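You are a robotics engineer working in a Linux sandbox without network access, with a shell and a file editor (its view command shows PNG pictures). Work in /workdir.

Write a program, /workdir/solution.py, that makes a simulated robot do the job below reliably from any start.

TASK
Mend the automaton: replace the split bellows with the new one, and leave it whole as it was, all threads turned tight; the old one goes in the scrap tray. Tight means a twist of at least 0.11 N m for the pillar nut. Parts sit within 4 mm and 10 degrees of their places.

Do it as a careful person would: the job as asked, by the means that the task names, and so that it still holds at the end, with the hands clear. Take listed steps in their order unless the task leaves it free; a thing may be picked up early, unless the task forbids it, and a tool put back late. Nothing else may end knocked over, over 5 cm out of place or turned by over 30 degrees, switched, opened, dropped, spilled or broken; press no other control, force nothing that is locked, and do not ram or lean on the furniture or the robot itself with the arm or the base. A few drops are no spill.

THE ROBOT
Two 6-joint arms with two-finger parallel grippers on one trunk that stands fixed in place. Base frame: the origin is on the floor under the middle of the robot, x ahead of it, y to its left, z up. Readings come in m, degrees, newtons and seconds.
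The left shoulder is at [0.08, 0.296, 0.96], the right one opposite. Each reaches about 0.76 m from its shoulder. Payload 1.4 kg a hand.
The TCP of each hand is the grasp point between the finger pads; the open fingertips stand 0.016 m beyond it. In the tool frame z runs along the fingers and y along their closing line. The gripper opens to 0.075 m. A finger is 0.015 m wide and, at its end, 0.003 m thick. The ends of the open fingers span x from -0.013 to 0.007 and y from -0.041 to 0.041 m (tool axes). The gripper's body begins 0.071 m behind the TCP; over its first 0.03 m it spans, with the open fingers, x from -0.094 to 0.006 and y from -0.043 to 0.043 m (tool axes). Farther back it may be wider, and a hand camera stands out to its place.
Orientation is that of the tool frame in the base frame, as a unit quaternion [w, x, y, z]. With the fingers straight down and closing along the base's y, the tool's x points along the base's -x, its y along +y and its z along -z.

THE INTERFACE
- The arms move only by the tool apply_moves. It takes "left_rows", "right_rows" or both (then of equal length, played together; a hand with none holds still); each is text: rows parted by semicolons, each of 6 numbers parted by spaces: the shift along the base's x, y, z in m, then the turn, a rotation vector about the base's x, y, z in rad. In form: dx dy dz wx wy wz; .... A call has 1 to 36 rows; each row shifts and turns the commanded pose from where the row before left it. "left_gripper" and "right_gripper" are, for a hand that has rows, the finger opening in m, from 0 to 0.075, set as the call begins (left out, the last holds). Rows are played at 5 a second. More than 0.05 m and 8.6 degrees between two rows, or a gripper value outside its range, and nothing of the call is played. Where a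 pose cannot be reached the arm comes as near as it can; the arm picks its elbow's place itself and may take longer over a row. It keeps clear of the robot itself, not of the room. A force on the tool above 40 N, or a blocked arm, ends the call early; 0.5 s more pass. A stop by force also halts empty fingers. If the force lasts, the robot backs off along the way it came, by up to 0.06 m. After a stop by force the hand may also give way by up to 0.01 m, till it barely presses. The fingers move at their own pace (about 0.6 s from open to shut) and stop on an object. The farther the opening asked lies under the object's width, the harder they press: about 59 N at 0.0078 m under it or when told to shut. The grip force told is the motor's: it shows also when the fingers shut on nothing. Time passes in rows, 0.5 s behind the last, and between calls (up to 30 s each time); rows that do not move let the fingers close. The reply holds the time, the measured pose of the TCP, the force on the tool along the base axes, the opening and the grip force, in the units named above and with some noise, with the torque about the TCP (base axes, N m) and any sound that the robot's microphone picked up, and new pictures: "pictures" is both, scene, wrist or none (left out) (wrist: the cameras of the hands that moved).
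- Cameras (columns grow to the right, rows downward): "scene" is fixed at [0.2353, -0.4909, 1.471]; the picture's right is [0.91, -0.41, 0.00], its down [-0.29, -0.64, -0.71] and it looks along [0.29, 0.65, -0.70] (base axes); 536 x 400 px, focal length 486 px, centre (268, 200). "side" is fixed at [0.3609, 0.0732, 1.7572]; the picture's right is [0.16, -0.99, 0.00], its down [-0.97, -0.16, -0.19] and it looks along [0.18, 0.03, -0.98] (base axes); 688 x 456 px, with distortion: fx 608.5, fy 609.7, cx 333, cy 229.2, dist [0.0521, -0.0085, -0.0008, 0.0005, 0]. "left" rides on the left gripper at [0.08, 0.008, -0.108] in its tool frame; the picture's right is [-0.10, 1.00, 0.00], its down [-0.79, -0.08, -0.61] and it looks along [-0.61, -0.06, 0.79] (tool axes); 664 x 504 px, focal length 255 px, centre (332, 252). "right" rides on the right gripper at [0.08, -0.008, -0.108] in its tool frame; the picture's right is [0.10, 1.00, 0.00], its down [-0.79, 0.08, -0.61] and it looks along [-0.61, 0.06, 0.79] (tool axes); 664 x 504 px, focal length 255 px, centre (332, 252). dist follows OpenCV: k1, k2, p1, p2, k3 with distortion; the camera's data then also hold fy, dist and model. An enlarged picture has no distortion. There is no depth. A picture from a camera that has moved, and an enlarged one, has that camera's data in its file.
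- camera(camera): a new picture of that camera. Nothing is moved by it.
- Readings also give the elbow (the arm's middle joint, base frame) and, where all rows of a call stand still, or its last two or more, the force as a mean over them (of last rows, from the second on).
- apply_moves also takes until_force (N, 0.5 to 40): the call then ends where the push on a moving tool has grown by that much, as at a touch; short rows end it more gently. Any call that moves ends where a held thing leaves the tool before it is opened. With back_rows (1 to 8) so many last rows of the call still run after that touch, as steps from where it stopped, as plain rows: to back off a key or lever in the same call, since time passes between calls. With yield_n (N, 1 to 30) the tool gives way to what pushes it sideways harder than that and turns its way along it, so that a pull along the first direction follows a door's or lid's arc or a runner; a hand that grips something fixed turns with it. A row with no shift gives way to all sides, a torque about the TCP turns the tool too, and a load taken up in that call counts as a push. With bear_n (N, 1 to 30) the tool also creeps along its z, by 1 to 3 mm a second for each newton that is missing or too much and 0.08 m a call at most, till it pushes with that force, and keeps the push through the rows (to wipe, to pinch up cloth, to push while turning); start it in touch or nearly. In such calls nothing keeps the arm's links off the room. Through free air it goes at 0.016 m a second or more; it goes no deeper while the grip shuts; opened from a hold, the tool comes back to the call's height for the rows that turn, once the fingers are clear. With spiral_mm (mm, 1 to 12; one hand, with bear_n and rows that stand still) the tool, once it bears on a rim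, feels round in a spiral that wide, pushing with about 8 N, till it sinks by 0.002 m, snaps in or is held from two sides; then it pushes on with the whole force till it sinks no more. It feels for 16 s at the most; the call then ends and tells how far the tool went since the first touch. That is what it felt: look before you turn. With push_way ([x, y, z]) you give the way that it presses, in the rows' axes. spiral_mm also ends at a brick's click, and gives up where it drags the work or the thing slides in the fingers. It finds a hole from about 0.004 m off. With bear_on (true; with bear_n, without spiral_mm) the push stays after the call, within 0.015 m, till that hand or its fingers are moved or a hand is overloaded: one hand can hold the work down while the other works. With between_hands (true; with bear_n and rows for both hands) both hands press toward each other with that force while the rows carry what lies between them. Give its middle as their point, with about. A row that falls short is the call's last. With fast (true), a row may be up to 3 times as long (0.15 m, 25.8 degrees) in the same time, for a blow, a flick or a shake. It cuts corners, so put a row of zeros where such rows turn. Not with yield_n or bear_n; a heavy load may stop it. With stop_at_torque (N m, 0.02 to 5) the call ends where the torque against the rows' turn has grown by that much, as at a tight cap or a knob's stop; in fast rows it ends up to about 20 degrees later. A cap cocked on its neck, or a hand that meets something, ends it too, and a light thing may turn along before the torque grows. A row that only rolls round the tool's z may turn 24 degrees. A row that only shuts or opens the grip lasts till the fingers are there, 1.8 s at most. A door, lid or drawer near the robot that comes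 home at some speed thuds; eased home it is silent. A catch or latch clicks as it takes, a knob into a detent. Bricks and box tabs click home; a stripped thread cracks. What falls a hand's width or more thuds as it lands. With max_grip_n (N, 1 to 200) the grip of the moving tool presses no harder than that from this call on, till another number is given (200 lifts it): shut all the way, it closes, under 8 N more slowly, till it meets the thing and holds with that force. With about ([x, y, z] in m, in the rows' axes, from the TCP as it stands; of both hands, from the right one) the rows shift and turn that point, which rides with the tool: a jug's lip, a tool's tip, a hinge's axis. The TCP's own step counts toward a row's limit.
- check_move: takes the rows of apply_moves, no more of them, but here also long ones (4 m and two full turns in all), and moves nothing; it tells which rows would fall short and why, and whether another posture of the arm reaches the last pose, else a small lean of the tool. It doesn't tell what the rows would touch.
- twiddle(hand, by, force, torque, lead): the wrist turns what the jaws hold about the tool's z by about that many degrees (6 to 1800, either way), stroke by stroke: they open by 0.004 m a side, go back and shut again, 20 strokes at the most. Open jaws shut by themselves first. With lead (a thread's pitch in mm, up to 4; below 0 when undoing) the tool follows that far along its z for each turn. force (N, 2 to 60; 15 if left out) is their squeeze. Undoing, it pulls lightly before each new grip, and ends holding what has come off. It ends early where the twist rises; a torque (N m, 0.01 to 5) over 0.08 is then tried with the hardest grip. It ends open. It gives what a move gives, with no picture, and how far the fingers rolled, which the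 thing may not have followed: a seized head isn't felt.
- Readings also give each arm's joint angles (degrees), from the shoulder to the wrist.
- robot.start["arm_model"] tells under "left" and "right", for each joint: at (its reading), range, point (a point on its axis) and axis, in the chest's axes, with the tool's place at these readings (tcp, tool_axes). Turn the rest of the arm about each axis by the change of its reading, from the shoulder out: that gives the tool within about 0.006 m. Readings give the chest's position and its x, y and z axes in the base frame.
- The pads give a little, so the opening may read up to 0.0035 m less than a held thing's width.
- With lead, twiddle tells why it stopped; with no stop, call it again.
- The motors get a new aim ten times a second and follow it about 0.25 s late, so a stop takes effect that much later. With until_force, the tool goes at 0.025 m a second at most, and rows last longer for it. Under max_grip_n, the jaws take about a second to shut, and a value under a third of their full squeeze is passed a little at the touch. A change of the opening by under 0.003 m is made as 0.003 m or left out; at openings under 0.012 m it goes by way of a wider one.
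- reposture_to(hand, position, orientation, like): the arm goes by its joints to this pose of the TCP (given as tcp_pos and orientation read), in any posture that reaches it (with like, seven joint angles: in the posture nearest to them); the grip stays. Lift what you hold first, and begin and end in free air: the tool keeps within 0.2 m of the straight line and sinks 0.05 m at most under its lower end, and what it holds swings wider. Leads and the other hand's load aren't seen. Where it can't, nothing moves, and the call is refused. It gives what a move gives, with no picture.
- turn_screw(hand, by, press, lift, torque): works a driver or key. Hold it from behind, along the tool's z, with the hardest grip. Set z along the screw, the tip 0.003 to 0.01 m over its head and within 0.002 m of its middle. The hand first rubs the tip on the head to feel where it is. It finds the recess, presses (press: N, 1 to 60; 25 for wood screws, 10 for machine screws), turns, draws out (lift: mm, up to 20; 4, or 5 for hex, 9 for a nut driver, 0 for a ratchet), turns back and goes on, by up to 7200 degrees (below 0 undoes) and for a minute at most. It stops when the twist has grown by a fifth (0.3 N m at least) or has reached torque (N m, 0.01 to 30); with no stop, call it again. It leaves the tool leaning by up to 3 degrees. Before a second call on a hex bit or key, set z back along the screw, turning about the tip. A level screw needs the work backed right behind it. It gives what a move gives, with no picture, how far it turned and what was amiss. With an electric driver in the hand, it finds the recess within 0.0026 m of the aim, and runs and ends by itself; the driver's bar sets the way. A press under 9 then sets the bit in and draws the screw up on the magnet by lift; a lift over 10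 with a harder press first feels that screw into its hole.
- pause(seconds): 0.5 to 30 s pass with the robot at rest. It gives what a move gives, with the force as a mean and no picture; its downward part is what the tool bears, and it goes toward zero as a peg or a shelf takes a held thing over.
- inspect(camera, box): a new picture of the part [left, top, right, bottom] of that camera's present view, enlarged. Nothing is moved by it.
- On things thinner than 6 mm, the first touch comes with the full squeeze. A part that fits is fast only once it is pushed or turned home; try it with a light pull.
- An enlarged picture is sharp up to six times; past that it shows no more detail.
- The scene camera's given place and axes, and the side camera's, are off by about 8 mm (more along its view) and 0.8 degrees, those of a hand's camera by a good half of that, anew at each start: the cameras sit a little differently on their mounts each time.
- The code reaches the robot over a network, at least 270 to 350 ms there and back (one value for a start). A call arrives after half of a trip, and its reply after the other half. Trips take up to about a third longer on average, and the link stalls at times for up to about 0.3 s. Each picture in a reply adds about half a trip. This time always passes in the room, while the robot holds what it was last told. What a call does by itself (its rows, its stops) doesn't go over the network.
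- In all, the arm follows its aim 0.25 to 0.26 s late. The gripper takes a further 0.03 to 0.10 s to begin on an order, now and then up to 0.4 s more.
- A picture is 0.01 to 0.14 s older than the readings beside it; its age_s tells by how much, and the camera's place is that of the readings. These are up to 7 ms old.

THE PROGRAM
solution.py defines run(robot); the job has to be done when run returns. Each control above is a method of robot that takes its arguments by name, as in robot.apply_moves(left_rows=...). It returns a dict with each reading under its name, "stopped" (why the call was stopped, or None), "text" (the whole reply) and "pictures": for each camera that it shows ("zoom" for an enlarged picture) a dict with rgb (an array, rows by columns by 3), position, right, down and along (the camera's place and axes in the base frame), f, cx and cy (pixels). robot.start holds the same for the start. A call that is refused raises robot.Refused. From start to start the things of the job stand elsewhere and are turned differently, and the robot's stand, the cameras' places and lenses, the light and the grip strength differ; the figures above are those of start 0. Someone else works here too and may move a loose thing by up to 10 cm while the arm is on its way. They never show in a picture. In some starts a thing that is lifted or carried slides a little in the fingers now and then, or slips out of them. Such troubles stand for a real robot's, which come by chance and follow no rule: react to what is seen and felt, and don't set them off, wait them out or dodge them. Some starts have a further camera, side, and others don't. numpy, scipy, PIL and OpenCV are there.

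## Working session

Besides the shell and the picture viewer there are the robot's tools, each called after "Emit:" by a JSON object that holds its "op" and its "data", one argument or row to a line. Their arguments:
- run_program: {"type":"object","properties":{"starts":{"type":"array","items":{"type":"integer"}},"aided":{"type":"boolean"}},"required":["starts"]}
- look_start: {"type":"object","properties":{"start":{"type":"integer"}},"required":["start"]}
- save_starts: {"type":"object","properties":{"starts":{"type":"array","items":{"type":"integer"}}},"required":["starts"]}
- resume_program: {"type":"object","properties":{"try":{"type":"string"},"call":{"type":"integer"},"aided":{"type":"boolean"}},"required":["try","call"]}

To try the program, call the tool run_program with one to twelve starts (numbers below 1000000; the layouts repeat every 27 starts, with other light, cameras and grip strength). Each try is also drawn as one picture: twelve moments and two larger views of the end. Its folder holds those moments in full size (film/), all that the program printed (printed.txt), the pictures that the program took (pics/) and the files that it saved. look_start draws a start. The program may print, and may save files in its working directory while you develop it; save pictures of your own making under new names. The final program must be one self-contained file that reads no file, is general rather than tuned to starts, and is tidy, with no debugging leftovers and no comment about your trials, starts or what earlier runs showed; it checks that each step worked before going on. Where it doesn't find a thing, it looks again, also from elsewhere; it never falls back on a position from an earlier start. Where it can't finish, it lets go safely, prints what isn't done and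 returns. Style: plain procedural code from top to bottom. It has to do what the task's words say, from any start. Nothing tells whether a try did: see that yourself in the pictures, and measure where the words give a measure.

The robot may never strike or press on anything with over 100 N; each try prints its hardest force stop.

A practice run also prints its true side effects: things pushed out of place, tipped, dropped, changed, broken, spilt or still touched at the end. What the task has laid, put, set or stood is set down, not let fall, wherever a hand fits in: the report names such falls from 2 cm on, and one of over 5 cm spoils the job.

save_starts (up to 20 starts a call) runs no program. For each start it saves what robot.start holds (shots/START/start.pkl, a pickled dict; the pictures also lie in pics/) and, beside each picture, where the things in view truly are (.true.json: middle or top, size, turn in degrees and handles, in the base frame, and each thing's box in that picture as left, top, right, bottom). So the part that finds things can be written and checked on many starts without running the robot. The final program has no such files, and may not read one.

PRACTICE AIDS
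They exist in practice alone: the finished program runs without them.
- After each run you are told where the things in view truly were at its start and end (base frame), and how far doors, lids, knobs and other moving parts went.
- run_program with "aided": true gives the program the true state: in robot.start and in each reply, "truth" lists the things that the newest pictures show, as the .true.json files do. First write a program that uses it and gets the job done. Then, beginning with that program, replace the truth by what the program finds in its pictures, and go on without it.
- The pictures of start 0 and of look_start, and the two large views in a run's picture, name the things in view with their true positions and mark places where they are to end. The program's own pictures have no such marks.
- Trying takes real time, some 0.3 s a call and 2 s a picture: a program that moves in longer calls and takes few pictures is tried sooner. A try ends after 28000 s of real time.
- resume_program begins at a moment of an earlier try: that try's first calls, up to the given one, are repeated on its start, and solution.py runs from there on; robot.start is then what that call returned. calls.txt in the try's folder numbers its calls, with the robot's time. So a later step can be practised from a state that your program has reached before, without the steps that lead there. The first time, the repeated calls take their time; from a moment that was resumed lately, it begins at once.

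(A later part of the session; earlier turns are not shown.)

```bash
cd /workdir && cat src/e_sight.py src/g_job.py dev/hooks.py dev/mk.py
```

```text
# ---------------------------------------------------------------- looking with a hand's camera

GOOD_FIT = .7
NEAR = (.005, .015)
FAR = (.012, .025, .05)


def eye(hand):
    return hand['pose'] @ inv(hand['mount'])


def zoom(job, hand, points):
    """An enlarged picture round some points that are given in the camera's frame."""
    whole = 2 * np.array([hand['lens']['cx'], hand['lens']['cy']])
    spots = np.clip(pixels(hand['lens'], points), 0, whole)
    low, high = spots.min(0), spots.max(0)
    size = whole * np.clip(((high - low + 16) / whole).max(), 1 / 6, 1)
    corner = np.clip((low + high - size) / 2, 0, whole - size)
    reply = job['robot'].inspect(camera=hand['name'], box=[int(v) for v in np.r_[corner, corner + size]])
    keep_picture(job, hand, reply)  #dev
    return reply['pictures']['zoom']


def fingertip_picture(job, hand):
    return zoom(job, hand, apply(hand['mount'], corners(.016, .054, (.004, .028), (.006, 0))))


def calibrate(hand, pictures):
    """Find the camera's true place on the hand from the two fingertips; True if they agree.

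    The fingers are dark and stay where they are from picture to picture, so the
    brightest value of each pixel leaves them on a clean ground.
    """
    light = np.max([cv2.GaussianBlur(p['rgb'].mean(2).astype(np.float32), (0, 0), .7) for p in pictures], 0)
    mount, half = hand['mount'], hand['gap'] / 2 + .00185
    offsets = np.arange(-.014, .014, .0001)
    tips = []
    for y in (-half, half):
        grid = apply(mount, (.006, y, .016) + offsets[None, :, None] * (0, 1, 0)
                     - offsets[:, None, None] * (.8, 0, .6))
        patch = sample(light, pixels(pictures[0], grid))
        level = (np.percentile(patch[-15:], 15) + np.percentile(patch[:100], 25)) / 2
        labels = cv2.connectedComponents((patch < level).astype(np.uint8))[1]
        if not labels[-1].any():
            return False
        rows, columns = np.nonzero(labels == np.bincount(labels[-1][labels[-1] > 0]).argmax())
        tips.append(grid[rows.min(), int(round(columns[rows < rows.min() + 5].mean()))])
    span = (tips[1] - tips[0]) @ mount[:3, :3]
    say('tips', span * 1000)  #dev
    if norm(span[::2]) > .0012 or abs(span[1] / (2 * half) - 1) > .11:
        return False
    hand['mount'] = mount.copy()
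    hand['mount'][:3, 3] = np.mean(tips, 0) * 2 * half / norm(span) - mount[:3, :3] @ (.006, 0, .016)
    say('mount', mm(inv(mount) @ hand['mount']))  #dev
    return True


def in_view(job, hand, things):
    """The solids of these things and of the hand itself, in the camera's frame."""
    return solids_of(things, eye(hand)) + placed(hand_solids(hand['gap']), hand['mount'])


def look_at(job, hand, thing, spread, reaches, least=80):
    """A thing's pose as seen now, or None.

    `spread` is how well its place and its turn are known, `reaches` how far off it
    is looked for, and `least` how many points of its edges have to be in view.
    """
    solids = solids_of(with_riders(job, thing), where(thing))
    others = in_view(job, hand, all_but(job, thing))
    prior = inv(eye(hand)) @ where(thing)
    spread = np.repeat(spread, 6 // len(spread))
    extent = points_of([body for body in solids if body['fitted']])
    spacing = norm(np.ptp(extent, axis=0)) / 100
    stages = np.array([2.2, 1.4, .7, .4]) * max(spacing, .001)
    for reach in reaches:
        picture = zoom(job, hand, apply(prior, extent + np.sign(extent - extent.mean(0)) * (reach + .001)))
        pose, quality = fit(picture, solids, others, prior, spread, prior, stages, spacing, least)
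        if quality < .92:
            start = slide(picture, solids, others, prior, spread, reach, 2 * spacing)
            other = fit(picture, solids, others, prior, spread, start, stages, spacing, least)
            if other[1] > quality + .02:
                pose, quality = other
        note_fit(job, hand, thing, picture, solids, others, prior, pose, quality, reach)  #dev
        if quality > GOOD_FIT:
            return eye(hand) @ pose
    return None


def sight_bed(job, hand, reaches=NEAR):
    """Learn the hand's true pose from the bed, or the bed's new place if it was moved."""
    bed = job['things']['bed']
    seen = look_at(job, hand, bed, (.02, .1), reaches, 150)
    if seen is None:
        return False
    from_bed = inv(seen) @ hand['pose']
    nearest = frame(np.clip(from_bed[:3, 3], (-.055, -.085, 0), (.055, .085, .08)))
    lever = hand['pose'][:3, 3] - (seen @ nearest)[:3, 3]
    surprise = np.abs(difference(where(bed) @ nearest, seen @ nearest))
    limit = (.012 if len(hand['marks']) > 3 else .04) + .04 * norm(lever)
    if surprise[2] > limit:
        return False
    if norm(surprise[:2]) > limit or surprise[5] > 7 * limit:
        seen = levelled(seen, hand['pose'][:3, 3])
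        put(bed, raised(seen, where(bed)[2, 3] - seen[2, 3]))
        say('BED MOVED', mm(where(bed)))  #dev
    add_mark(hand, where(bed) @ from_bed, lever)
    return True


def sight_loose(job, hand, thing, reaches=NEAR):
    """Learn where a thing stands on the table."""
    seen = look_at(job, hand, thing, (.01, .01, .006, .04, .04, .2), reaches)
    if seen is not None:
        put(thing, levelled(seen, hand['pose'][:3, 3]))
    return seen is not None


def locate(job, hand, thing, reaches=NEAR):
    if rides_on(thing, job['things']['bed']):
        if not sight_bed(job, hand, reaches):
            raise Mishap('the bed is not where it was')
    elif not sight_loose(job, hand, thing, reaches):
        raise Mishap(f"the {thing['name']} is not where it was")


def wide_picture(job, hand):
    return zoom(job, hand, corners(9, 9, (1,)))


def scan_table(job, hand):
    """Note which of the table's cells in view are bare."""
    picture = wide_picture(job, hand)
    image = unexplained(picture, in_view(job, hand, job['things'].values()))
    bare = likeness(sample(image, pixels(picture, apply(inv(eye(hand)), job['cells']))), TABLE)
    job['bare'] = np.where(np.isnan(bare), job['bare'], bare > .25)
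    LOG[-1]['bare'] = job['bare']  #dev


# ---------------------------------------------------------------- the job

BENCH = np.array([.46, .05, .74])  # the part of the bench before the robot, where the search begins
ATTEMPTS = 6


def new_job(robot):
    job = dict(robot=robot, things={})
    job['hands'] = [new_hand(job, side) for side in ('left', 'right')]
    bed = add_thing(job, 'bed', bed_solids(), frame(BENCH))
    job['variant'] = int(robot.start['pictures']['left']['rgb'].sum() % 2)  #dev
    for name, solids, kind, place in (
            ('plate', plate_solids(), PLATE, (0, 0, PLATE_Z)),
            ('old bellows', bellows_solids(OLD_FOLDS), BELLOWS, (0, BELLOWS_Y, FLOOR_Z)),
            ('left nut', nut_solids(), NUT, (0, PILLAR_Y, NUT_Z)),
            ('right nut', nut_solids(), NUT, (0, -PILLAR_Y, NUT_Z))):
        add_thing(job, name, solids, frame(place), bed, home=frame(place), **kind)
    add_thing(job, 'finch', finch_solids(), frame(), job['things']['plate'])
    return job


def calibrate_camera(job, hand):
    """Picture the fingertips before several grounds, on the way out to the side."""
    side, pictures = np.sign(hand['arm']['point'][0][1]), []
    for y, tilt in ((.13, 0), (.22, 0), (.33, 0), (.33, 15), (.22, 15), (.38, -8)):
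        travel(job, hand, grasp((.3, side * y, .98), 0, tilt), gap=WIDE_OPEN, rest=1)
        pictures.append(fingertip_picture(job, hand))
        if len(pictures) >= 3 and calibrate(hand, pictures):
            return
    raise Mishap(f"the {hand['name']} camera doesn't show the fingertips")


def survey(job):
    left, right = job['hands']
    bed = job['things']['bed']
    calibrate_camera(job, right)
    calibrate_camera(job, left)
    find(job, left, bed, BENCH, .2, range(-30, 31, 6))
    locate(job, left, bed, FAR[1:])
    middle = where(bed)[:3, 3]
    x, y = np.meshgrid(np.arange(.25, middle[0] + .15, .005), middle[1] + np.arange(-.25, .35, .005))
    job.update(cells=np.dstack([x, y, 0 * x + middle[2]]), bare=np.zeros(x.shape, bool))
    for _, _ in zip(range(4), lookouts(job, left, middle + (0, .05, 0))):
        if sight_bed(job, left, FAR):
            scan_table(job, left)
    new = add_thing(job, 'new bellows', bellows_solids(NEW_FOLDS), frame(),
                    home=job['things']['old bellows']['home'], **BELLOWS)
    find(job, left, new, middle + (0, .05, 0), .3, range(0, 180, 15))


def look_again(job, hand, thing):
    """After a mishap: lift the hand clear and find out where the thing and the bed are."""
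    bed = job['things']['bed']
    if thing['parent'] is hand and not holds(hand, thing):
        put(thing, upright(np.r_[where(thing)[:2, 3], where(bed)[2, 3]], yaw_of(where(thing))))
    if thing['parent'] is not hand:
        set_fingers(job, hand, thing['opening'])
    draw_back(job, hand, np.clip(where(bed)[2, 3] + .16 - hand['pose'][2, 3], 0, .05))
    if not sight_bed(job, hand, FAR):
        find(job, hand, bed, where(bed)[:3, 3], .2, yaw_of(where(bed)) + np.arange(-30, 31, 6))
    if thing['parent'] is None and not sight_loose(job, hand, thing, FAR[:2]):
        find(job, hand, thing, np.r_[where(thing)[:2, 3], where(bed)[2, 3]], .2, ANY_YAW)


def lay_aside(job, hand, thing):
    """Take a nut or the plate off the automaton and stand it on the bare table."""
    if thing['parent'] is None:
        return
    if thing['parent'] is not hand:
        (pick if thing['name'] == 'plate' else unscrew)(job, hand, thing)
    goal = choose_goal(job, hand, thing, bare_spots(job, thing))
    for _ in range(3):
        say('SPOT', mm(inv(where(job['things']['bed'])) @ goal))  #dev
        go(job, hand, raised(goal, .04) @ inv(thing['pose']))
        sight_bed(job, hand, FAR[:1])
        scan_table(job, hand)
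        spots = bare_spots(job, thing)
        if any(norm(spot[:3, 3] - goal[:3, 3]) < .001 for spot in spots):
            return set_down(job, hand, thing, goal)
        goal = choose_goal(job, hand, thing, spots)
    raise Mishap(f"there is no room for the {thing['name']}")


def scrap(job, hand, thing):
    """Put the old bellows in the tray."""
    middle = where(job['things']['bed'])[:3, 3]
    tray = job['things'].get('tray') or add_thing(job, 'tray', tray_solids(), frame())
    if thing['parent'] is not hand:
        for _ in lookouts(job, hand, middle - (0, .05, 0)):
            if sight_bed(job, hand, FAR[1:]):
                break
        find(job, hand, tray, middle - (0, .27, 0), .2, range(0, 180, 10))
        pick(job, hand, thing, [where(tray) @ upright((0, 0, .004), yaw) for yaw in ANY_YAW])
    goals = [where(tray) @ upright((0, 0, .004), yaw) for yaw in ANY_YAW]
    inside = inv(where(tray)) @ choose_goal(job, hand, thing, handiest(hand, thing, goals))
    go(job, hand, raised(where(tray) @ inside, .045) @ inv(thing['pose']))
    if not sight_loose(job, hand, tray, FAR):
        find(job, hand, tray, where(tray)[:3, 3], .2, range(0, 180, 10))
    go(job, hand, raised(where(tray) @ inside, .04) @ inv(thing['pose']))
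    set_down(job, hand, thing, where(tray) @ inside)
    if (np.abs(inv(where(tray)) @ where(thing))[:2, 3] > (.045, .03)).any():
        raise Mishap('the old bellows is not in the tray')


def put_in(job, hand, thing):
    """Put the new bellows or the plate in its place."""
    seats = [thing['home'] @ upright((0, 0, 0), yaw) for yaw in ((0,) if thing['name'] == 'plate' else (0, 180))]
    if thing['parent'] is not hand:
        pick(job, hand, thing, [where(job['things']['bed']) @ pose for pose in seats])
    seat(job, hand, thing, seats)
    check_seat(job, hand, thing)


def screw_on(job, hand, nut):
    """Set a nut on its stud, run it down and tighten it."""
    if nut['parent'] is None:
        pick(job, hand, nut)
    if nut['parent'] is hand:
        seat(job, hand, nut, [nut['home'] @ upright((0, 0, 0), yaw) for yaw in ANY_YAW], THREAD)
        set_rise(nut, THREAD)
        draw_back(job, hand)
    begin_strokes(job, hand, nut, *nut['ends'][::-1])
    run_down(job, hand, nut)
    tighten(job, hand, nut)
    check_seat(job, hand, nut)


def persist(job, hand, step, thing):
    """Do a step, and after a mishap look again and take it up from where things are."""
    for attempt in range(ATTEMPTS):
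        try:
            job['tag'] = step.__name__  #dev
            say('=====', step.__name__, thing['name'], hand['reply']['time_s'])  #dev
            if attempt:
                look_again(job, hand, thing)
            if attempt > 1 and thing['parent'] is hand:
                lay_aside(job, hand, thing)
            return step(job, hand, thing)
        except Mishap as mishap:
            say('MISHAP', mishap)  #dev
            tr(job, hand, thing)  #dev
            if attempt == ATTEMPTS - 1:
                raise
            print(f'Trying again: {mishap}.')


def clear_hand(job, hand):
    """Stand what the hand still holds on the table, and take the hand away."""
    thing = load_of(job, hand)
    try:
        if thing and holds(hand, thing):
            lay_aside(job, hand, thing)
    except Mishap as mishap:
        print(f'While letting go: {mishap}.')
    if thing and thing['parent'] is hand:
        put(thing, where(thing))
    try:
        park(job, hand)
    except Mishap as mishap:
        print(f'While drawing back: {mishap}.')


STEPS = (('left', lay_aside, 'left nut', 'take off the left nut'),
         ('left', lay_aside, 'right nut', 'take off the right nut'),
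         ('left', lay_aside, 'plate', 'lift off the top plate'),
         ('right', scrap, 'old bellows', 'put the split bellows in the tray'),
         ('left', put_in, 'new bellows', 'put in the new bellows'),
         ('left', put_in, 'plate', 'put back the top plate'),
         ('left', screw_on, 'left nut', 'screw on the left nut'),
         ('left', screw_on, 'right nut', 'screw on the right nut'))


def run(robot):
    job = restore(robot) if 'STATE' in globals() else new_job(robot)  #dev
    if 'STATE' not in globals():  #dev
        survey(job)  #dev
    hands = {hand['name']: hand for hand in job['hands']}
    hand = hands[job.get('last', 'left')]
    try:
        for number, (side, step, name, _) in enumerate(STEPS):
            if number < job.get('done', 0):  #dev
                continue  #dev
            job.update(done=number, last=hand['name']); checkpoint(job, str(number))  #dev
            if hand is not hands[side]:
                park(job, hand)
                hand = hands[side]
            persist(job, hand, step, job['things'][name])
    except (Mishap, robot.Refused) as mishap:
        say('GAVE UP', mishap)  #dev
        print(f'Stopped: {mishap}. Not done: ' + '; '.join(step[3] for step in STEPS[number:]) + '.')
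    clear_hand(job, hand)
# ---- development hooks
import pickle, base64, zlib, time
np.set_printoptions(precision=2, suppress=True, linewidth=200)
LOG = []
def say(*a):
    with open('log.txt', 'a') as f: print(*a, file=f)
def mm(T): return np.r_[T[:3, 3] * 1000, np.degrees(turn_of(T))]
def md(e): return np.r_[e[:3] * 1000, np.degrees(e[3:])]
def keep_picture(job, hand, reply):
    p = reply['pictures']['zoom']
    LOG.append(dict(tag=job.get('tag', ''), jpg=cv2.imencode('.jpg', p['rgb'][:, :, ::-1], [1, 93])[1], pic={k: p[k] for k in ('f', 'cx', 'cy')},
        truth=reply.get('truth'), side=hand['name'], true=hand['pose'], mount=hand['mount'], gap=hand['gap'], read=hand['reading'], q=hand['joints'],
        things={n: (where(t), t['parent'] and t['parent']['name']) for n, t in job['things'].items()}))
def note_fit(job, hand, thing, picture, solids, others, prior, pose, quality, reach):
    LOG[-1].update(thing=thing['name'], prior=prior, pose=pose, quality=quality, tag=LOG[-1]['tag'] + ' ' + thing['name'] + ' %.2f' % quality,
        spots=expected_edges(picture, solids, pose, others, .0007)[1].astype(np.float32))
    d = difference(eye(hand) @ prior, eye(hand) @ pose)
    if thing['name'] == 'bed': d = difference(hand['pose'], where(thing) @ inv(pose) @ hand['mount'])
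    say('  #%d look %s %s q %.2f reach %g' % (len(LOG) - 1, hand['name'][0], thing['name'], quality, reach), md(d).round(1))
def state(job, hand, tag, thing=None):
    r = hand['reply']; n = hand['name']; B = inv(where(job['things']['bed'])); T = B @ hand['pose'] @ PINCH
    thing = thing or load_of(job, hand)
    say(' %-6s' % tag, 't', r['time_s'], 'pinch', (T[:3, 3] * 1000).round(1), 'yaw %.0f' % yaw_of(T), 'lag', md(difference(hand['reading'], hand['command']))[:3].round(1), 'F', r[n + '_force'], 'Tz', r[n + '_torque'][2], 'gap', hand['gap'],
        ('thing %s' % mm(B @ where(thing)).round(1)) if thing else '', [l for l in r['text'].split('\n') if 'sound' in l or 'heard' in l] or '')
TRUE = {'left nut': 'pillar nut', 'right nut': 'pillar nut', 'plate': 'top plate', 'old bellows': 'split bellows', 'new bellows': 'new bellows', 'bed': 'movement bed'}
def tr(job, hand, thing):
    T = LOG[-1]['truth'] if LOG else None
    if T: say('    TR', [(t['name'][:9], t['centre'], t['yaw'], t['tilt']) for t in T if 'centre' in t and t['name'] in (TRUE.get(thing['name']), 'movement bed')])
def true_thing(job, n):
    t = [t for t in job['robot'].start['truth'] if t['name'] == n and 'centre' in t][0]
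    return upright(np.r_[t['centre'][:2], .74], t['yaw'] + 90)
class Counter:
    def __init__(s, robot): s._r = robot; s.n = 0
    def __getattr__(s, k):
        v = getattr(s._r, k)
        if k in ('start', 'Refused'): return v
        def f(**kw):
            s.n += 1
            return v(**kw)
        return f
def checkpoint(job, name):
    r = job.pop('robot'); pickle.dump(job, open('ck_%s.pkl' % name, 'wb')); job['robot'] = r
    say('CHECKPOINT', name, 'call', r.n, 'wall', round(time.time() - T0)); pickle.dump(LOG, open('log.pkl', 'wb'))
def restore(robot):
    job = pickle.loads(zlib.decompress(base64.b64decode(STATE))); job['robot'] = robot
    for t in job['things'].values():
        k = t['name'].split()[-1]
        if k + '_solids' in globals() and k != 'bellows': t['solids'] = globals()[k + '_solids']()
        if k.upper() in ('NUT', 'PLATE', 'BELLOWS'): t.update(globals()[k.upper()])
        if k == 'bellows': t['solids'] = bellows_solids(NEW_FOLDS if 'new' in t['name'] else OLD_FOLDS)
    return job
_run = run
def run(robot):
    global T0; T0 = time.time()
    try: _run(Counter(robot))
    except Exception:
        import traceback; say(traceback.format_exc()); raise
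    finally: pickle.dump(LOG, open('log.pkl', 'wb')); say('END wall', round(time.time() - T0))
"""mk.py [experiment.py|-] [checkpoint.pkl] -> solution.py ; mk.py final -> tidy build"""
import sys,glob,base64,zlib,subprocess
src=''.join(open(f).read() for f in sorted(glob.glob('/workdir/src/*.py')))
a=sys.argv[1:]
if a and a[0]=='final':
    src=''.join(l for l in src.splitlines(True) if not l.rstrip().endswith('#dev'))
else:
    if a and a[0]!='-': src+=open(a[0]).read()
    src+='\n'+open('/workdir/dev/hooks.py').read()
    if len(a)>1: src+='\nSTATE=%r\n'%base64.b64encode(zlib.compress(open(a[1],'rb').read()))
open('/workdir/solution.py','w').write(src)
subprocess.run(['python3','-c','import solution'],cwd='/workdir')
```

```bash
cd /workdir && cat src/f_moves.py
```

```text
# ---------------------------------------------------------------- finding a way

def clearance(solids, poses, things):
    """How near some solids come to these things when they are taken to these poses."""
    points = edge_points(solids_of(things, np.eye(4)), .002)
    return min(distance_to(solids, apply(inv(pose), points)).min() for pose in poses)


def suits(job, hand, thing, pose):
    """Whether the arm reaches a pose by this thing and above it, and the open hand fits there."""
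    return (readings_for(hand, [pose, raised(pose, .06)])[1] > 3
            and clearance(hand_solids(thing['opening']), [pose], all_but(job, thing)) > .0005)


def bearing(hand, pose):
    """The yaw at which the fingers point straight away from the shoulder."""
    way = pose[:3, 3] - hand['chest'] - hand['arm']['point'][0]
    return np.degrees(np.arctan2(way[1], way[0]))


def awkwardness(hand, pose):
    return abs((yaw_of(pose) - bearing(hand, pose) + 180) % 360 - 180)


def within_reach(hand, pose):
    """A pose, drawn in toward the shoulder as far as the arm needs."""
    outward = upright((0, 0, 0), bearing(hand, pose))[:3, 0]
    trials = (frame(-shift * outward) @ pose for shift in np.arange(0, .16, .015))
    return next((trial for trial in trials if readings_for(hand, [trial])[1] > 0), pose)


def load_of(job, hand):
    return next((thing for thing in job['things'].values() if thing['parent'] is hand), None)


def holds(hand, thing):
    return -.004 < hand['gap'] - thing['width'] < .004


def check_hold(job, hand):
    thing = load_of(job, hand)
    if thing and not holds(hand, thing):
        raise Mishap(f"the {thing['name']} has slipped out of the fingers")


def carry(job, hand, *goals, **options):
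    """Move through these poses; a heavy load keeps the lead that the command has on the arm."""
    thing = load_of(job, hand)
    lead = difference(hand['reading'], hand['command']) * bool(thing and thing['weight'])
    commands = [changed(reading, lead) for reading in readings_for(hand, goals)[0]]
    free = play(job, hand, commands, **options)
    check_hold(job, hand)
    if not free and norm(difference(hand['pose'], goals[-1])[:3]) > .02:
        raise Mishap(f"the {hand['name']} arm was stopped on its way")


def go(job, hand, goal, **options):
    """Move to a pose, over whatever stands in the way and no higher than that takes."""
    load = with_riders(job, hand)
    solids = hand_solids(hand['gap']) + solids_of(load, hand['pose'])
    table = where(job['things']['bed'])[2, 3]
    for height in np.arange(.035, .18, .015):
        start, end = [raised(pose, max(0, table + height - apply(pose, points_of(solids))[:, 2].min()))
                      for pose in (hand['pose'], goal)]
        way = [within_reach(hand, between(start, end, share)) for share in np.linspace(0, 1, 7)]
        steps = [between(a, b, share) for a, b in zip(way, way[1:]) for share in np.linspace(0, 1, 5)]
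        if clearance(solids, steps, all_but(job, hand)) > .015:
            break
    up, down = [within_reach(hand, between(a, b, .5)) for a, b in ((hand['pose'], start), (end, goal))]
    say('  go height %.3f' % height)  #dev
    carry(job, hand, up, *way, down, within_reach(hand, goal), stride=.015 if load else .03, rest=1, **options)


def draw_back(job, hand, height=.03):
    carry(job, hand, within_reach(hand, raised(hand['pose'], height)), stride=.01, rest=1)


def park(job, hand):
    go(job, hand, grasp((.3, np.sign(hand['arm']['point'][0][1]) * .33, 1.), 0, 10))


def lookouts(job, hand, centre):
    """Take the hand to one place after another from which it overlooks a part of the table."""
    for x, y, tilt in ((-.09, 0, 20), (-.04, .12, 20), (-.04, -.12, 20), (-.12, .06, 0),
                       (.03, 0, 30), (-.12, -.06, 0), (0, .2, 30), (0, -.2, 30)):
        pose = grasp(np.maximum(centre + (x, y, .22), (.28, -1, 0)), 0, tilt)
        if readings_for(hand, [pose])[1] > 3:
            go(job, hand, pose, gap=None if load_of(job, hand) else WIDE_OPEN)
            yield pose


def find(job, hand, thing, centre, reach, yaws):
    """Search the table round a place for a thing, from several sides."""
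    bed = job['things']['bed']
    solids = solids_of(with_riders(job, thing), where(thing))
    spacing = norm(np.ptp(points_of(solids), axis=0)) / 25
    for _ in lookouts(job, hand, centre):
        if thing is not bed:
            sight_bed(job, hand, FAR)
        picture, before = wide_picture(job, hand), where(thing)
        for pose in comb(picture, eye(hand), solids, in_view(job, hand, all_but(job, thing)),
                         centre, reach, yaws, spacing):
            put(thing, pose)
            seen = look_at(job, hand, thing, (.02, .1), (.015,))
            if seen is not None:
                put(thing, levelled(seen, hand['pose'][:3, 3]))
                say('FOUND', thing['name'], mm(where(thing)))  #dev
                return
        put(thing, before)
    raise Mishap(f"the {thing['name']} can't be found")


def bare_spots(job, thing):
    """Poses on the bare table for a thing, the roomy and near ones first."""
    cells, size = job['cells'], norm(job['cells'][0, 1] - job['cells'][0, 0])
    clear = distance_to(solids_of(all_but(job, thing), np.eye(4)), cells.reshape(-1, 3) + (0, 0, .003))
    bare = cv2.medianBlur(job['bare'].astype(np.uint8), 3) & (clear.reshape(cells.shape[:2]) > 0)
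    room = cv2.distanceTransform(np.pad(bare[1:-1, 1:-1], 1), cv2.DIST_L2, 5) * size
    rim, places, spots = edge_points(thing['solids'], .01), cells[::4, ::4].reshape(-1, 3), []
    for yaw in (0, -30, 30, -60, 60):
        pose = upright((0, 0, 0), yaw_of(where(thing)) + yaw)
        margins = sample(room, (apply(pose, rim)[:, None] + places - cells[0, 0])[..., :2] / size).min(0)
        costs = norm(places - where(thing)[:3, 3]) - 5 * np.minimum(margins, .04) + .001 * abs(yaw)
        spots += [(cost, frame(place) @ pose)
                  for cost, place, margin in zip(costs, places, margins) if margin > .02]
    return [pose for _, pose in sorted(spots, key=lambda spot: spot[0])]


# ---------------------------------------------------------------- taking and placing

def choose_hold(job, hand, thing, goals):
    """The hand's pose on a thing that suits its present place and one of its goals, if any."""
    options = []
    for cost, hold in thing['holds']:
        ends = [goal @ hold for goal in goals or [where(thing)]]
        for end in sorted(ends, key=lambda pose: awkwardness(hand, pose))[:3]:
            poses = (where(thing) @ hold, end)
            options.append((cost + max(awkwardness(hand, pose) for pose in poses), hold, poses))
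    for _, hold, poses in sorted(options, key=lambda option: option[0])[:200]:
        if all(suits(job, hand, thing, pose) for pose in poses):
            say('HOLD', thing['name'], 'yaw %.0f tilt %.0f' % (yaw_of(poses[0]), np.degrees(np.arccos(-hold[2, 2]))))  #dev
            return hold
    raise Mishap(f"the hand can't get at the {thing['name']}")


def choose_goal(job, hand, thing, goals):
    for goal in goals[:300]:
        if suits(job, hand, thing, goal @ inv(thing['pose'])):
            return goal
    raise Mishap(f"the hand can't reach a place for the {thing['name']}")


def handiest(hand, thing, goals):
    return sorted(goals, key=lambda goal: awkwardness(hand, goal @ inv(thing['pose'])))


def reach_round(job, hand, thing, hold):
    """Bring the open fingers round a thing, looking again at each stage of the way."""
    go(job, hand, raised(where(thing) @ hold, .08), gap=thing['opening'])
    if not rides_on(thing, job['things']['bed']):
        sight_bed(job, hand, FAR[:1])
    locate(job, hand, thing, FAR)
    above = where(thing) @ hold
    carry(job, hand, raised(above, .06), raised(above, .025), stride=.015, rest=1)
    locate(job, hand, thing)
    settle(job, hand, raised(where(thing) @ hold, .02), .001)
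    nudge(job, hand, where(thing) @ hold, stride=.007)
    locate(job, hand, thing)
    settle(job, hand, where(thing) @ hold)
    state(job, hand, 'round', thing)  #dev


def sink(job, hand, goal, steer=.4, lead=None):
    """Lower the hand toward a pose till it bears on something; gives the lead it had in free air."""
    if lead is None:
        lead = hand['command'][2, 3] - hand['reading'][2, 3]
    while (hand['command'][2, 3] - hand['reading'][2, 3] > lead - .006
           and hand['pose'][2, 3] > goal[2, 3] - .02):
        change = steer * difference(hand['pose'], goal)
        change[2] = -.002
        free = play(job, hand, [changed(hand['command'], change)])
        state(job, hand, 'sink')  #dev
        check_hold(job, hand)
        if not free:
            break
    return lead


def take_hold(job, hand, thing, hold):
    """Note that the shut fingers have a thing, in the middle between them."""
    if not holds(hand, thing):
        raise Mishap(f"the fingers have missed the {thing['name']}")
    put(thing, where(thing), hand)
    thing['pose'][1, 3] -= (thing['pose'] @ hold @ PINCH)[1, 3]


def lift(job, hand, thing):
    start = hand['pose']
    for height in (.008, .016, .024, .032):
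        nudge(job, hand, raised(start, height), stride=.004, rest=2)
        state(job, hand, 'lift')  #dev
        check_hold(job, hand)
        if hand['force'][2] < -5 - thing['weight']:
            travel(job, hand, start, stride=.004)
            set_fingers(job, hand, thing['opening'])
            put(thing, where(thing), job['things']['bed'])
            raise Mishap(f"the {thing['name']} is stuck")


def pick(job, hand, thing, goals=()):
    hold = choose_hold(job, hand, thing, goals)
    flat = thing['parent'] is None and thing['name'] == 'plate'
    reach_round(job, hand, thing, raised(hold, .006 * flat))
    if flat:
        sink(job, hand, where(thing) @ hold)
    set_fingers(job, hand, 0, thing['force'])
    state(job, hand, 'closed', thing)  #dev
    take_hold(job, hand, thing, hold)
    lift(job, hand, thing)


def sight_load(job, hand, thing):
    """Learn how a thing lies in the fingers now, for it may have slid or swung in them."""
    before = thing['pose']
    seen = look_at(job, hand, thing, (.001, .03), (.002,))
    for angle in (0, 10, -10, 20, -20, 35, -35):
        if seen is None:
            thing['pose'] = PINCH @ frame(turn=(0, np.radians(angle), 0)) @ inv(PINCH) @ before
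            seen = look_at(job, hand, thing, (.004, .15), (.008,))
    thing['pose'] = before if seen is None else inv(hand['pose']) @ seen
    tr(job, hand, thing)  #dev
    return seen is not None


def release(job, hand, thing, parent=None):
    """Take the strain out of the arm, then open the fingers."""
    play(job, hand, [raised(hand['reading'], -.001)], stride=.004)
    put(thing, where(thing), parent)
    set_fingers(job, hand, thing['opening'])
    state(job, hand, 'open', thing)  #dev


def set_down(job, hand, thing, goal):
    """Stand a thing on the table or in the tray, and see that it stands."""
    sight_load(job, hand, thing)
    pose = goal @ inv(thing['pose'])
    carry(job, hand, raised(pose, .018), stride=.008)
    sink(job, hand, pose)
    release(job, hand, thing)
    put(thing, levelled(where(thing), hand['pose'][:3, 3]))
    draw_back(job, hand)
    locate(job, hand, thing)


def seat(job, hand, thing, seats, proud=0.):
    """Lower a held thing over its guide into one of its seats on the bed, and let go of it."""
    bed = job['things']['bed']
    goals = handiest(hand, thing, [where(bed) @ pose for pose in seats])
    home = inv(where(bed)) @ choose_goal(job, hand, thing, goals)

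    def over(height):
        return raised(where(bed) @ home, height) @ inv(thing['pose'])

    def look(reaches):
        locate(job, hand, bed, reaches)
        if not sight_load(job, hand, thing) or not suits(job, hand, thing, over(thing['entry'])):
            raise Mishap(f"the {thing['name']} has moved in the fingers")

    sight_load(job, hand, thing)
    go(job, hand, over(thing['entry'] + .03))
    look(FAR)
    carry(job, hand, over(thing['entry'] + .025), over(thing['entry'] + .01), stride=.008)
    look(NEAR)
    for height in np.linspace(.006, .003, 6):
        nudge(job, hand, over(thing['entry'] + height), .7)
        check_hold(job, hand)
        locate(job, hand, bed)
        miss = difference(where(thing), where(bed) @ home)
        state(job, hand, 'aim', thing)  #dev
        if norm(miss[:2]) + .05 * abs(miss[5]) < .0008:
            break
    lead = sink(job, hand, over(proud))
    for tries in range(99):
        if hand['pose'][2, 3] < over(proud + .003)[2, 3]:
            say('SEATED', thing['name'], 'variant', job['variant'], 'tries', tries)  #dev
            break
        if tries == (2 if job['variant'] else 12):
            nudge(job, hand, over(thing['entry'] + .025), stride=.004)
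            raise Mishap(f"the {thing['name']} won't go into its place")
        locate(job, hand, bed)
        state(job, hand, 'stall', thing)  #dev
        if job['variant']:
            play(job, hand, [], rest=3, bear_n=4, spiral_mm=4, push_way=[0, 0, -1])
            say('SPIRAL', hand['reply']['stopped'], hand['reply']['text'].split('\n')[:2], hand['reply']['text'].split('\n')[-2:])  #dev
            hand['command'] = hand['reading']
            state(job, hand, 'spiral', thing)  #dev
            check_hold(job, hand)
            lead = 0
        else:
            change = difference(hand['pose'], over(proud))
            change[:3] = change[:3] * (1, 1, 0) + .00015 * tries * np.array([np.cos(2.4 * tries), np.sin(2.4 * tries), 0])
            play(job, hand, [changed(hand['command'], change + (0, 0, .002, 0, 0, 0))])
            state(job, hand, 'shift', thing)  #dev
        sink(job, hand, over(proud), .3 * (not job['variant']), lead)
    release(job, hand, thing, bed)
    thing['pose'] = raised(home, proud)


def check_seat(job, hand, thing):
    """See from above that a thing lies in its seat."""
    draw_back(job, hand)
    locate(job, hand, job['things']['bed'])
    seen = look_at(job, hand, thing, (.003, .1), NEAR)
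    tr(job, hand, thing)  #dev
    if seen is None:
        raise Mishap(f"the {thing['name']} isn't seen in its place")
    miss = difference(where(thing), seen)
    if norm(miss[:3]) > .003 or norm(miss[3:]) > np.radians(5):
        put(thing, seen, job['things']['bed'])
        raise Mishap(f"the {thing['name']} doesn't lie right")


# ---------------------------------------------------------------- the nuts

def plan_strokes(job, hand, nut):
    """Choose the tilt and the two end yaws of the strokes at a nut: wide, upright and handy."""
    handy = bearing(hand, where(nut)) - yaw_of(where(nut))
    yaws = handy + np.arange(-70, 81, 10)
    plans = []
    for tilt in (15, 20, 25, 30, 35):
        good = [suits(job, hand, nut, where(nut) @ grasp(NUT_PINCH, yaw, tilt)) for yaw in yaws]
        plans += [(yaws[b] - yaws[a] - 4 * tilt - .2 * abs((yaws[a] + yaws[b]) / 2 - handy), tilt, yaws[a], yaws[b])
                  for b in range(len(yaws)) for a in range(max(0, b - 11), b - 3) if all(good[a:b + 1])]
    if not plans:
        raise Mishap(f"the hand can't turn the {nut['name']}")
    nut.update(tilt=max(plans)[1], ends=max(plans)[2:])
    say('PLAN', max(plans))  #dev


def on_nut(nut, yaw):
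    return grasp(NUT_PINCH, yaw, nut['tilt'])


def swing(job, hand, nut, start, end, gap, force=30, **options):
    """Shut or open the fingers, then swing the hand round the nut's axis."""
    yaws = np.linspace(start, end, int(abs(end - start) / 20.5) + 2)[1:]
    return travel(job, hand, *[where(nut) @ on_nut(nut, yaw) for yaw in yaws], gap=gap,
                  wait=2 if gap else 4, max_grip_n=force, fast=True, turn=25, **options)


def set_rise(nut, rise):
    nut['pose'] = raised(nut['home'], np.clip(rise, 0, THREAD))


def measure_rise(job, hand, nut):
    """How far a nut stands above the plate, as seen between the open fingers."""
    locate(job, hand, nut)
    seen = look_at(job, hand, nut, (.0004, .0004, .003, .01, .01, .01), (.003,))
    rise = (where(nut) if seen is None else seen)[2, 3] - (where(nut['parent']) @ nut['home'])[2, 3]
    say('  rise %.2f (thought %.2f)' % (rise * 1000, (nut['pose'][2, 3] - NUT_Z) * 1000))  #dev
    tr(job, hand, nut)  #dev
    set_rise(nut, rise)
    return rise


def begin_strokes(job, hand, nut, start, end):
    """Learn the hand's true pose along the stroke, then set the fingers round the nut."""
    go(job, hand, raised(where(nut) @ on_nut(nut, end), .08), gap=nut['opening'])
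    locate(job, hand, nut, FAR)
    for yaw in (end, (start + end) / 2):
        carry(job, hand, raised(where(nut) @ on_nut(nut, yaw), .03), rest=1)
        sight_bed(job, hand)
    reach_round(job, hand, nut, on_nut(nut, start))
    for a, b in ((start, end), (end, start)):
        swing(job, hand, nut, a, b, nut['opening'], rest=1)
        sight_bed(job, hand)


def unscrew(job, hand, nut):
    """Turn a nut off its thread and lift it from the stud."""
    plan_strokes(job, hand, nut)
    start, end = nut['ends']
    step = (end - start) / 360 * PITCH
    begin_strokes(job, hand, nut, start, end)
    for _ in range(8):
        rise = measure_rise(job, hand, nut)
        lack = THREAD + 1.2 * PITCH - min(rise, THREAD)
        for left in range(int(min(lack, 3 * PITCH) / step), -1, -1):
            if not swing(job, hand, nut, start, end, 0) or not holds(hand, nut):
                raise Mishap(f"the {nut['name']} can't be turned")
            rise += step
            set_rise(nut, rise)
            if lack < 3 * PITCH and not left:
                take_hold(job, hand, nut, on_nut(nut, end))
                return lift(job, hand, nut)
            swing(job, hand, nut, end, start, nut['opening'])
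    raise Mishap(f"the {nut['name']} doesn't come off")


def run_down(job, hand, nut):
    """Turn a nut down its thread till it meets the plate."""
    end, start = nut['ends']
    step = (start - end) / 360 * PITCH
    rise = measure_rise(job, hand, nut)
    for _ in range(8):
        for _ in range(int(3 * PITCH / step)):
            set_rise(nut, rise - .001)
            free = swing(job, hand, nut, start, end, 0, 20, stop_at_torque=.15)
            state(job, hand, 'cw', nut)  #dev
            rise -= step
            swing(job, hand, nut, yaw_of(inv(where(nut)) @ hand['pose']), start, nut['opening'])
            if not free:
                break
        set_rise(nut, rise)
        rise = measure_rise(job, hand, nut)
        if not free and rise < .0015:
            return set_rise(nut, 0)
    raise Mishap(f"the {nut['name']} doesn't run down its thread")


def tighten(job, hand, nut):
    """Turn a nut on in small steps till the twist is well over what counts as tight."""
    end, start = nut['ends']
    for _ in range(5):
        set_fingers(job, hand, 0, 33)
        twists = [0]
        for yaw in np.arange(start, end, -3)[1:]:
            travel(job, hand, where(nut) @ on_nut(nut, yaw), rest=2)
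            state(job, hand, 'tight', nut)  #dev
            twists.append(hand['torque'][2])
            if holds(hand, nut) and min(twists[-2:]) > .27:
                set_fingers(job, hand, nut['opening'])
                return
        swing(job, hand, nut, yaw, start, nut['opening'])
    raise Mishap(f"the {nut['name']} doesn't get tight")
```

View /workdir/start0/pics/000_scene.png

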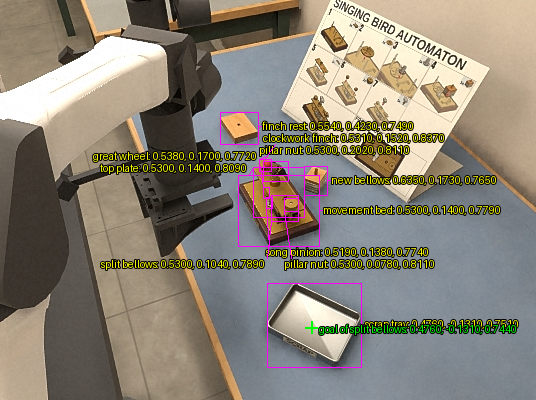

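```bash
cd /workdir && ls runs | tail -20; ls runs/015_start3; cat dev/sm.py dev/lg.py dev/mont.py dev/refit.py dev/t_plan.py dev/t_plate.py; python3 dev/sm.py 015 | cut -c1-900
```

```text
009_start8
009_start9
010_start0
011_start0
012_start0
013_start0
013_start3
013_start9
014_start0
014_start1
014_start5
014_start9
015_start0
015_start12
015_start16
015_start2
015_start3
015_start5
015_start7
015_start9
calls.txt
ck_0.pkl
ck_1.pkl
ck_2.pkl
ck_3.pkl
ck_4.pkl
ck_5.pkl
ck_6.pkl
ck_7.pkl
film
film.png
log.pkl
log.txt
pics
printed.txt
solution.py
"""sm.py RUNPREFIX: one-glance summary of each try"""
import sys,glob,re
for d in sorted(glob.glob('/workdir/runs/%s_*'%sys.argv[1]),key=lambda d:int(d.split('start')[-1])):
    try: L=open(d+'/log.txt').read().split('\n')
    except Exception: print(d,'no log'); continue
    out=[]
    for l in L:
        if l.startswith('CHECKPOINT'): out.append('|%s@%s'%(l.split()[1],l.split()[3]))
        elif re.match('MISHAP|GAVE|BED MOVED|SEATED|END|.*Error',l): out.append(re.sub(r'\s+',' ',l).replace('MISHAP the','!').replace('SEATED','S').replace('variant ','v').replace(' tries ','/')[:70])
        elif l.startswith('STOP') and 'torque grew' not in l: out.append('STOP:'+re.sub(r'.*hand\)?:? ','',l)[:40])
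    print(d.split('/')[-1],' '.join(out))
"""lg.py RUN from_regex [n] [skip_regex]: compact log view"""
import sys,re
L=open(sys.argv[1]+'/log.txt').read().split('\n'); n=int(sys.argv[3]) if len(sys.argv)>3 else 60
i=next(k for k,l in enumerate(L) if re.search(sys.argv[2],l)); out=0
for l in L[i:]:
    if len(sys.argv)>4 and re.search(sys.argv[4],l): continue
    l=re.sub(r'np.float64|[\'",]','',l); l=re.sub(r'\s+',' ',l); l=re.sub(r'\[ ','[',l); l=re.sub(r'\. |\.\]',lambda m:m.group(0)[1],l); l=l.replace(' reach 0 ',' ').replace('look ','').replace('0.','.') if 0 else l.replace(' reach 0 ',' ').replace('look ','')
    print(l[:210]); out+=1
    if out>=n: break
"""mont.py RUN "[idx]" cols width [overlay 0/1]"""
import pickle,sys,numpy as np,cv2
def mont(ims,out,cols=3,w=None):
    if w: ims=[cv2.resize(i,(w,int(w*504/664)),interpolation=cv2.INTER_AREA) for i in ims]
    while len(ims)%cols: ims.append(np.zeros_like(ims[0]))
    cv2.imwrite(out,np.vstack([np.hstack(ims[i:i+cols]) for i in range(0,len(ims),cols)]))
def load(run):
    L=pickle.load(open(run+'/log.pkl','rb'))
    return L
def pic(l): return dict(l['pic'],rgb=cv2.imdecode(l['jpg'],1)[:,:,::-1])
def show(l,i,spots=None):
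    im=cv2.imdecode(l['jpg'],1)
    if spots is not None:
        for u in spots: im[int(round(u[1])),int(round(u[0]))]=(0,255,0)
    im=cv2.resize(im,(664,504)); cv2.putText(im,'%d %s'%(i,l['tag']),(5,20),0,0.6,(0,255,0),2); return im
if __name__=='__main__':
    L=load(sys.argv[1]); a=sys.argv
    ims=[show(L[i],i,L[i].get('spots') if len(a)<6 or a[5]=='1' else None) for i in eval(a[2])]
    mont(ims,'/workdir/dev/out.png',int(a[3]) if len(a)>3 else 3,int(a[4]) if len(a)>4 else None)
"""helpers to redo logged fits offline"""
import sys; sys.path.insert(0,'/workdir/dev')
from tune import *
import solution
solution.say=lambda *a: None
MAKE={'bed':bed_solids,'plate':plate_solids,'finch':finch_solids,'left nut':nut_solids,'right nut':nut_solids,'tray':tray_solids,'old bellows':lambda:bellows_solids(OLD_FOLDS),'new bellows':lambda:bellows_solids(NEW_FOLDS)}
def scene(l):
    T=l['things']; n=l['thing']
    def rides(a): return a==n or (a in T and T[a][1] is not None and rides(T[a][1]))
    view=l['true']@inv(l['mount'])
    S=[b for a in T if rides(a) for b in placed(MAKE[a](),inv(T[n][0])@T[a][0])]
    O=[b for a in T if not rides(a) for b in placed(MAKE[a](),inv(view)@T[a][0])]+placed(hand_solids(l['gap']),l['mount'])
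    ext=points_of([b for b in S if b['fitted']]); return S,O,norm(np.ptp(ext,axis=0))/100
def marks(l,i):
    p=pic(l); S,O,sp=scene(l); P,U,N,D=expected_edges(p,S,l['pose'],O,sp)
    scale=p['f']/np.median(apply(l['pose'],P)[:,2]); off,w=seek_edges(p,U,N,D,int(max(3,.4*max(sp,.001)*scale)))
    im=cv2.resize(p['rgb'][:,:,::-1].copy(),None,fx=1.5,fy=1.5)
    for u,o,ww in zip(U,off,w): cv2.circle(im,(int(u[0]*1.5),int(u[1]*1.5)),1,(0,0,255) if ww==0 else (0,255,0) if abs(o)<max(1.05,.0005*scale) else (255,0,255),-1)
    return im
import sys,json,glob,time; sys.path.insert(0,'dev')
from tune import *
import solution
solution.say=lambda *a: None
def tp(T,n):
    t=[t for t in T if t['name']==n and 'centre' in t]
    return upright(np.r_[t[0]['centre'][:2],.74],t[0]['yaw']+90) if t else None
def desc(pose): return '%4.0f/%2.0f'%(yaw_of(pose),np.degrees(np.arccos(-pose[2,2])))
for s in range(int(sys.argv[1]),20,2):
    d=pickle.load(open(f'shots/{s}/start.pkl','rb')); T=sum([json.load(open(f))['things'] for f in glob.glob(f'shots/{s}/pics/*.true.json')],[])
    B,N,TR=tp(T,'movement bed'),tp(T,'new bellows'),tp(T,'scrap tray'); t0=time.time()
    job=new_job(type('r',(),dict(start=d))); L,R=job['hands']; th=job['things']; put(th['bed'],B)
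    new=add_thing(job,'new bellows',bellows_solids(NEW_FOLDS),N,home=th['old bellows']['home'],**BELLOWS)
    line='%2d bed %s new %s'%(s,B[:2,3],N[:2,3])
    def tryit(f):
        try: return f()
        except Mishap as e: return 'FAIL'
    for n in ('left nut','right nut'):
        tryit(lambda: plan_strokes(job,L,th[n])); line+=' %s %s %s'%(n[0],th[n].get('tilt'),np.round(th[n].get('ends',0)))
    for n in ('left nut','right nut'): put(th[n],frame((0,0,0)))
    line+=' plate '+tryit(lambda: desc(choose_hold(job,L,th['plate'],())))
    put(th['plate'],frame())
    o=th['old bellows']; line+=' old '+tryit(lambda: desc(where(o)@choose_hold(job,R,o,[TR@upright((0,0,.004),y) for y in ANY_YAW])))
    put(o,frame())
    line+=' new '+tryit(lambda: desc(N@choose_hold(job,L,new,[B@new['home']@upright((0,0,0),y) for y in (0,180)])))
    print(line,'%.0fs'%(time.time()-t0),flush=True)
import sys,json,glob,time; sys.path.insert(0,'dev')
from tune import *
import solution
solution.say=lambda *a: None
d=pickle.load(open('shots/0/start.pkl','rb'))
job=new_job(type('r',(),dict(start=d))); L,R=job['hands']; th=job['things']
for bx in (.43,.48,.53):
  for by in (.04,.09,.14):
    put(th['bed'],upright((bx,by,.74))); P=where(th['plate']); line='%.2f %.2f'%(bx,by)
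    for name,yaw,opts in (('C',-90,[(t,-.004-.055*np.tan(np.radians(t))) for t in (0,5,10,15,20,25,30)]),('A',-90,[(t,.05) for t in (0,10,20,30)]),('B',90,[(t,.03) for t in (0,-10,-20,-30)])):
        line+=' | '+name
        for t,y in opts:
            g=P@grasp((0,y,.004),yaw,t)
            line+=' %3.0f'%readings_for(L,[g,raised(g,.04)])[1]
    print(line)
015_start0 |0@33 ! bed is not where it was ! bed is not where it was ! bed is not where it was ! bed is not where it was |1@237 |2@333 |3@366 ! bed is not where it was |4@437 STOP:it sank and bears again, or is held from S new bellows v1/1 |5@489 STOP:it sank and bears again, or is held from ! plate won't go into its place ! plate won't go into its place STOP:it sank and bears again, or is held from S plate v1/1 |6@670 S left nut v1/0 |7@802 ! hand can't reach a place for the right nut ! right nut has moved in the fingers ! right nut has moved in the fingers ! right nut has moved in the fingers ! right nut has moved in the fingers ! right nut has moved in the fingers GAVE UP the right nut has moved in the fingers END wall 2574
015_start2 |0@33 |1@137 |2@243 |3@278 |4@323 S new bellows v0/0 |5@369 ! plate has moved in the fingers ! plate has moved in the fingers ! plate has moved in the fingers ! plate has moved in the fingers ! plate has moved in the fingers ! plate has moved in the fingers GAVE UP the plate has moved in the fingers END wall 1460
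015_start3 |0@33 ! left nut is stuck |1@160 |2@264 |3@303 |4@343 S new bellows v0/4 |5@405 S plate v0/0 |6@469 ! bed is not where it was S left nut v0/0 |7@618 S right nut v0/0 END wall 2115
015_start5 |0@50 |1@152 |2@253 |3@290 STOP:out of reach, approached as far as the a ! right arm was stopped on its way |4@345 S new bellows v1/0 |5@390 ! plate has moved in the fingers ! plate has moved in the fingers ! plate has moved in the fingers STOP:the held thing left the tool; the comman ! plate has slipped out of the fingers ! plate has moved in the fingers ! plate has moved in the fingers GAVE UP the plate has moved in the fingers END wall 1499
015_start7 |0@32 |1@140 |2@300 |3@332 |4@379 STOP:it sank and bears again, or is held from S new bellows v1/1 |5@436 ! plate won't go into its place ! plate won't go into its place !re is no room for the plate STOP:out of reach, approached as far as the a STOP:it sank and bears again, or is held from S plate v1/1 |6@634 S left nut v1/0 |7@776 ! hand can't reach a place for the right nut ! hand can't reach a place for the right nut ! hand can't reach a place for the right nut ! hand can't reach a place for the right nut ! hand can't reach a place for the right nut ! hand can't reach a place for the right nut GAVE UP the hand can't reach a place for the right nut END wall 2636
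015_start9 |0@32 |1@133 STOP:the held thing left the tool; the comman ! right nut can't be turned |2@307 STOP:out of reach, approached as far as the a ! left arm was stopped on its way STOP:out of reach, approached as far as the a ! left arm was stopped on its way |3@351 |4@403 ! hand can't reach a place for the new bellows ! hand can't reach a place for the new bellows ! new bellows has moved in the fingers STOP:out of reach, approached as far as the a ! left arm was stopped on its way STOP:out of reach, approached as far as the a ! left arm was stopped on its way S new bellows v0/6 |5@605 S plate v0/4 |6@681 S left nut v0/2 |7@819 ! hand can't reach a place for the right nut ! hand can't reach a place for the right nut ! hand can't reach a place for the right nut ! hand can't reach a place for the right nut ! hand can't reach a place for the right nut ! hand can't reach a place for the
015_start12 |0@32 |1@139 ! bed is not where it was ! bed is not where it was ! bed is not where it was ! bed is not where it was ! bed is not where it was ! bed is not where it was GAVE UP the bed is not where it was END wall 1086
015_start16 |0@32 |1@135 |2@237 |3@272 |4@318 S new bellows v1/0 |5@368 ! plate has moved in the fingers ! hand can't reach a place for the plate ! plate has moved in the fingers ! hand can't reach a place for the plate STOP:the held thing left the tool; the comman ! plate has slipped out of the fingers ! plate won't go into its place GAVE UP the plate won't go into its place END wall 1617
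```

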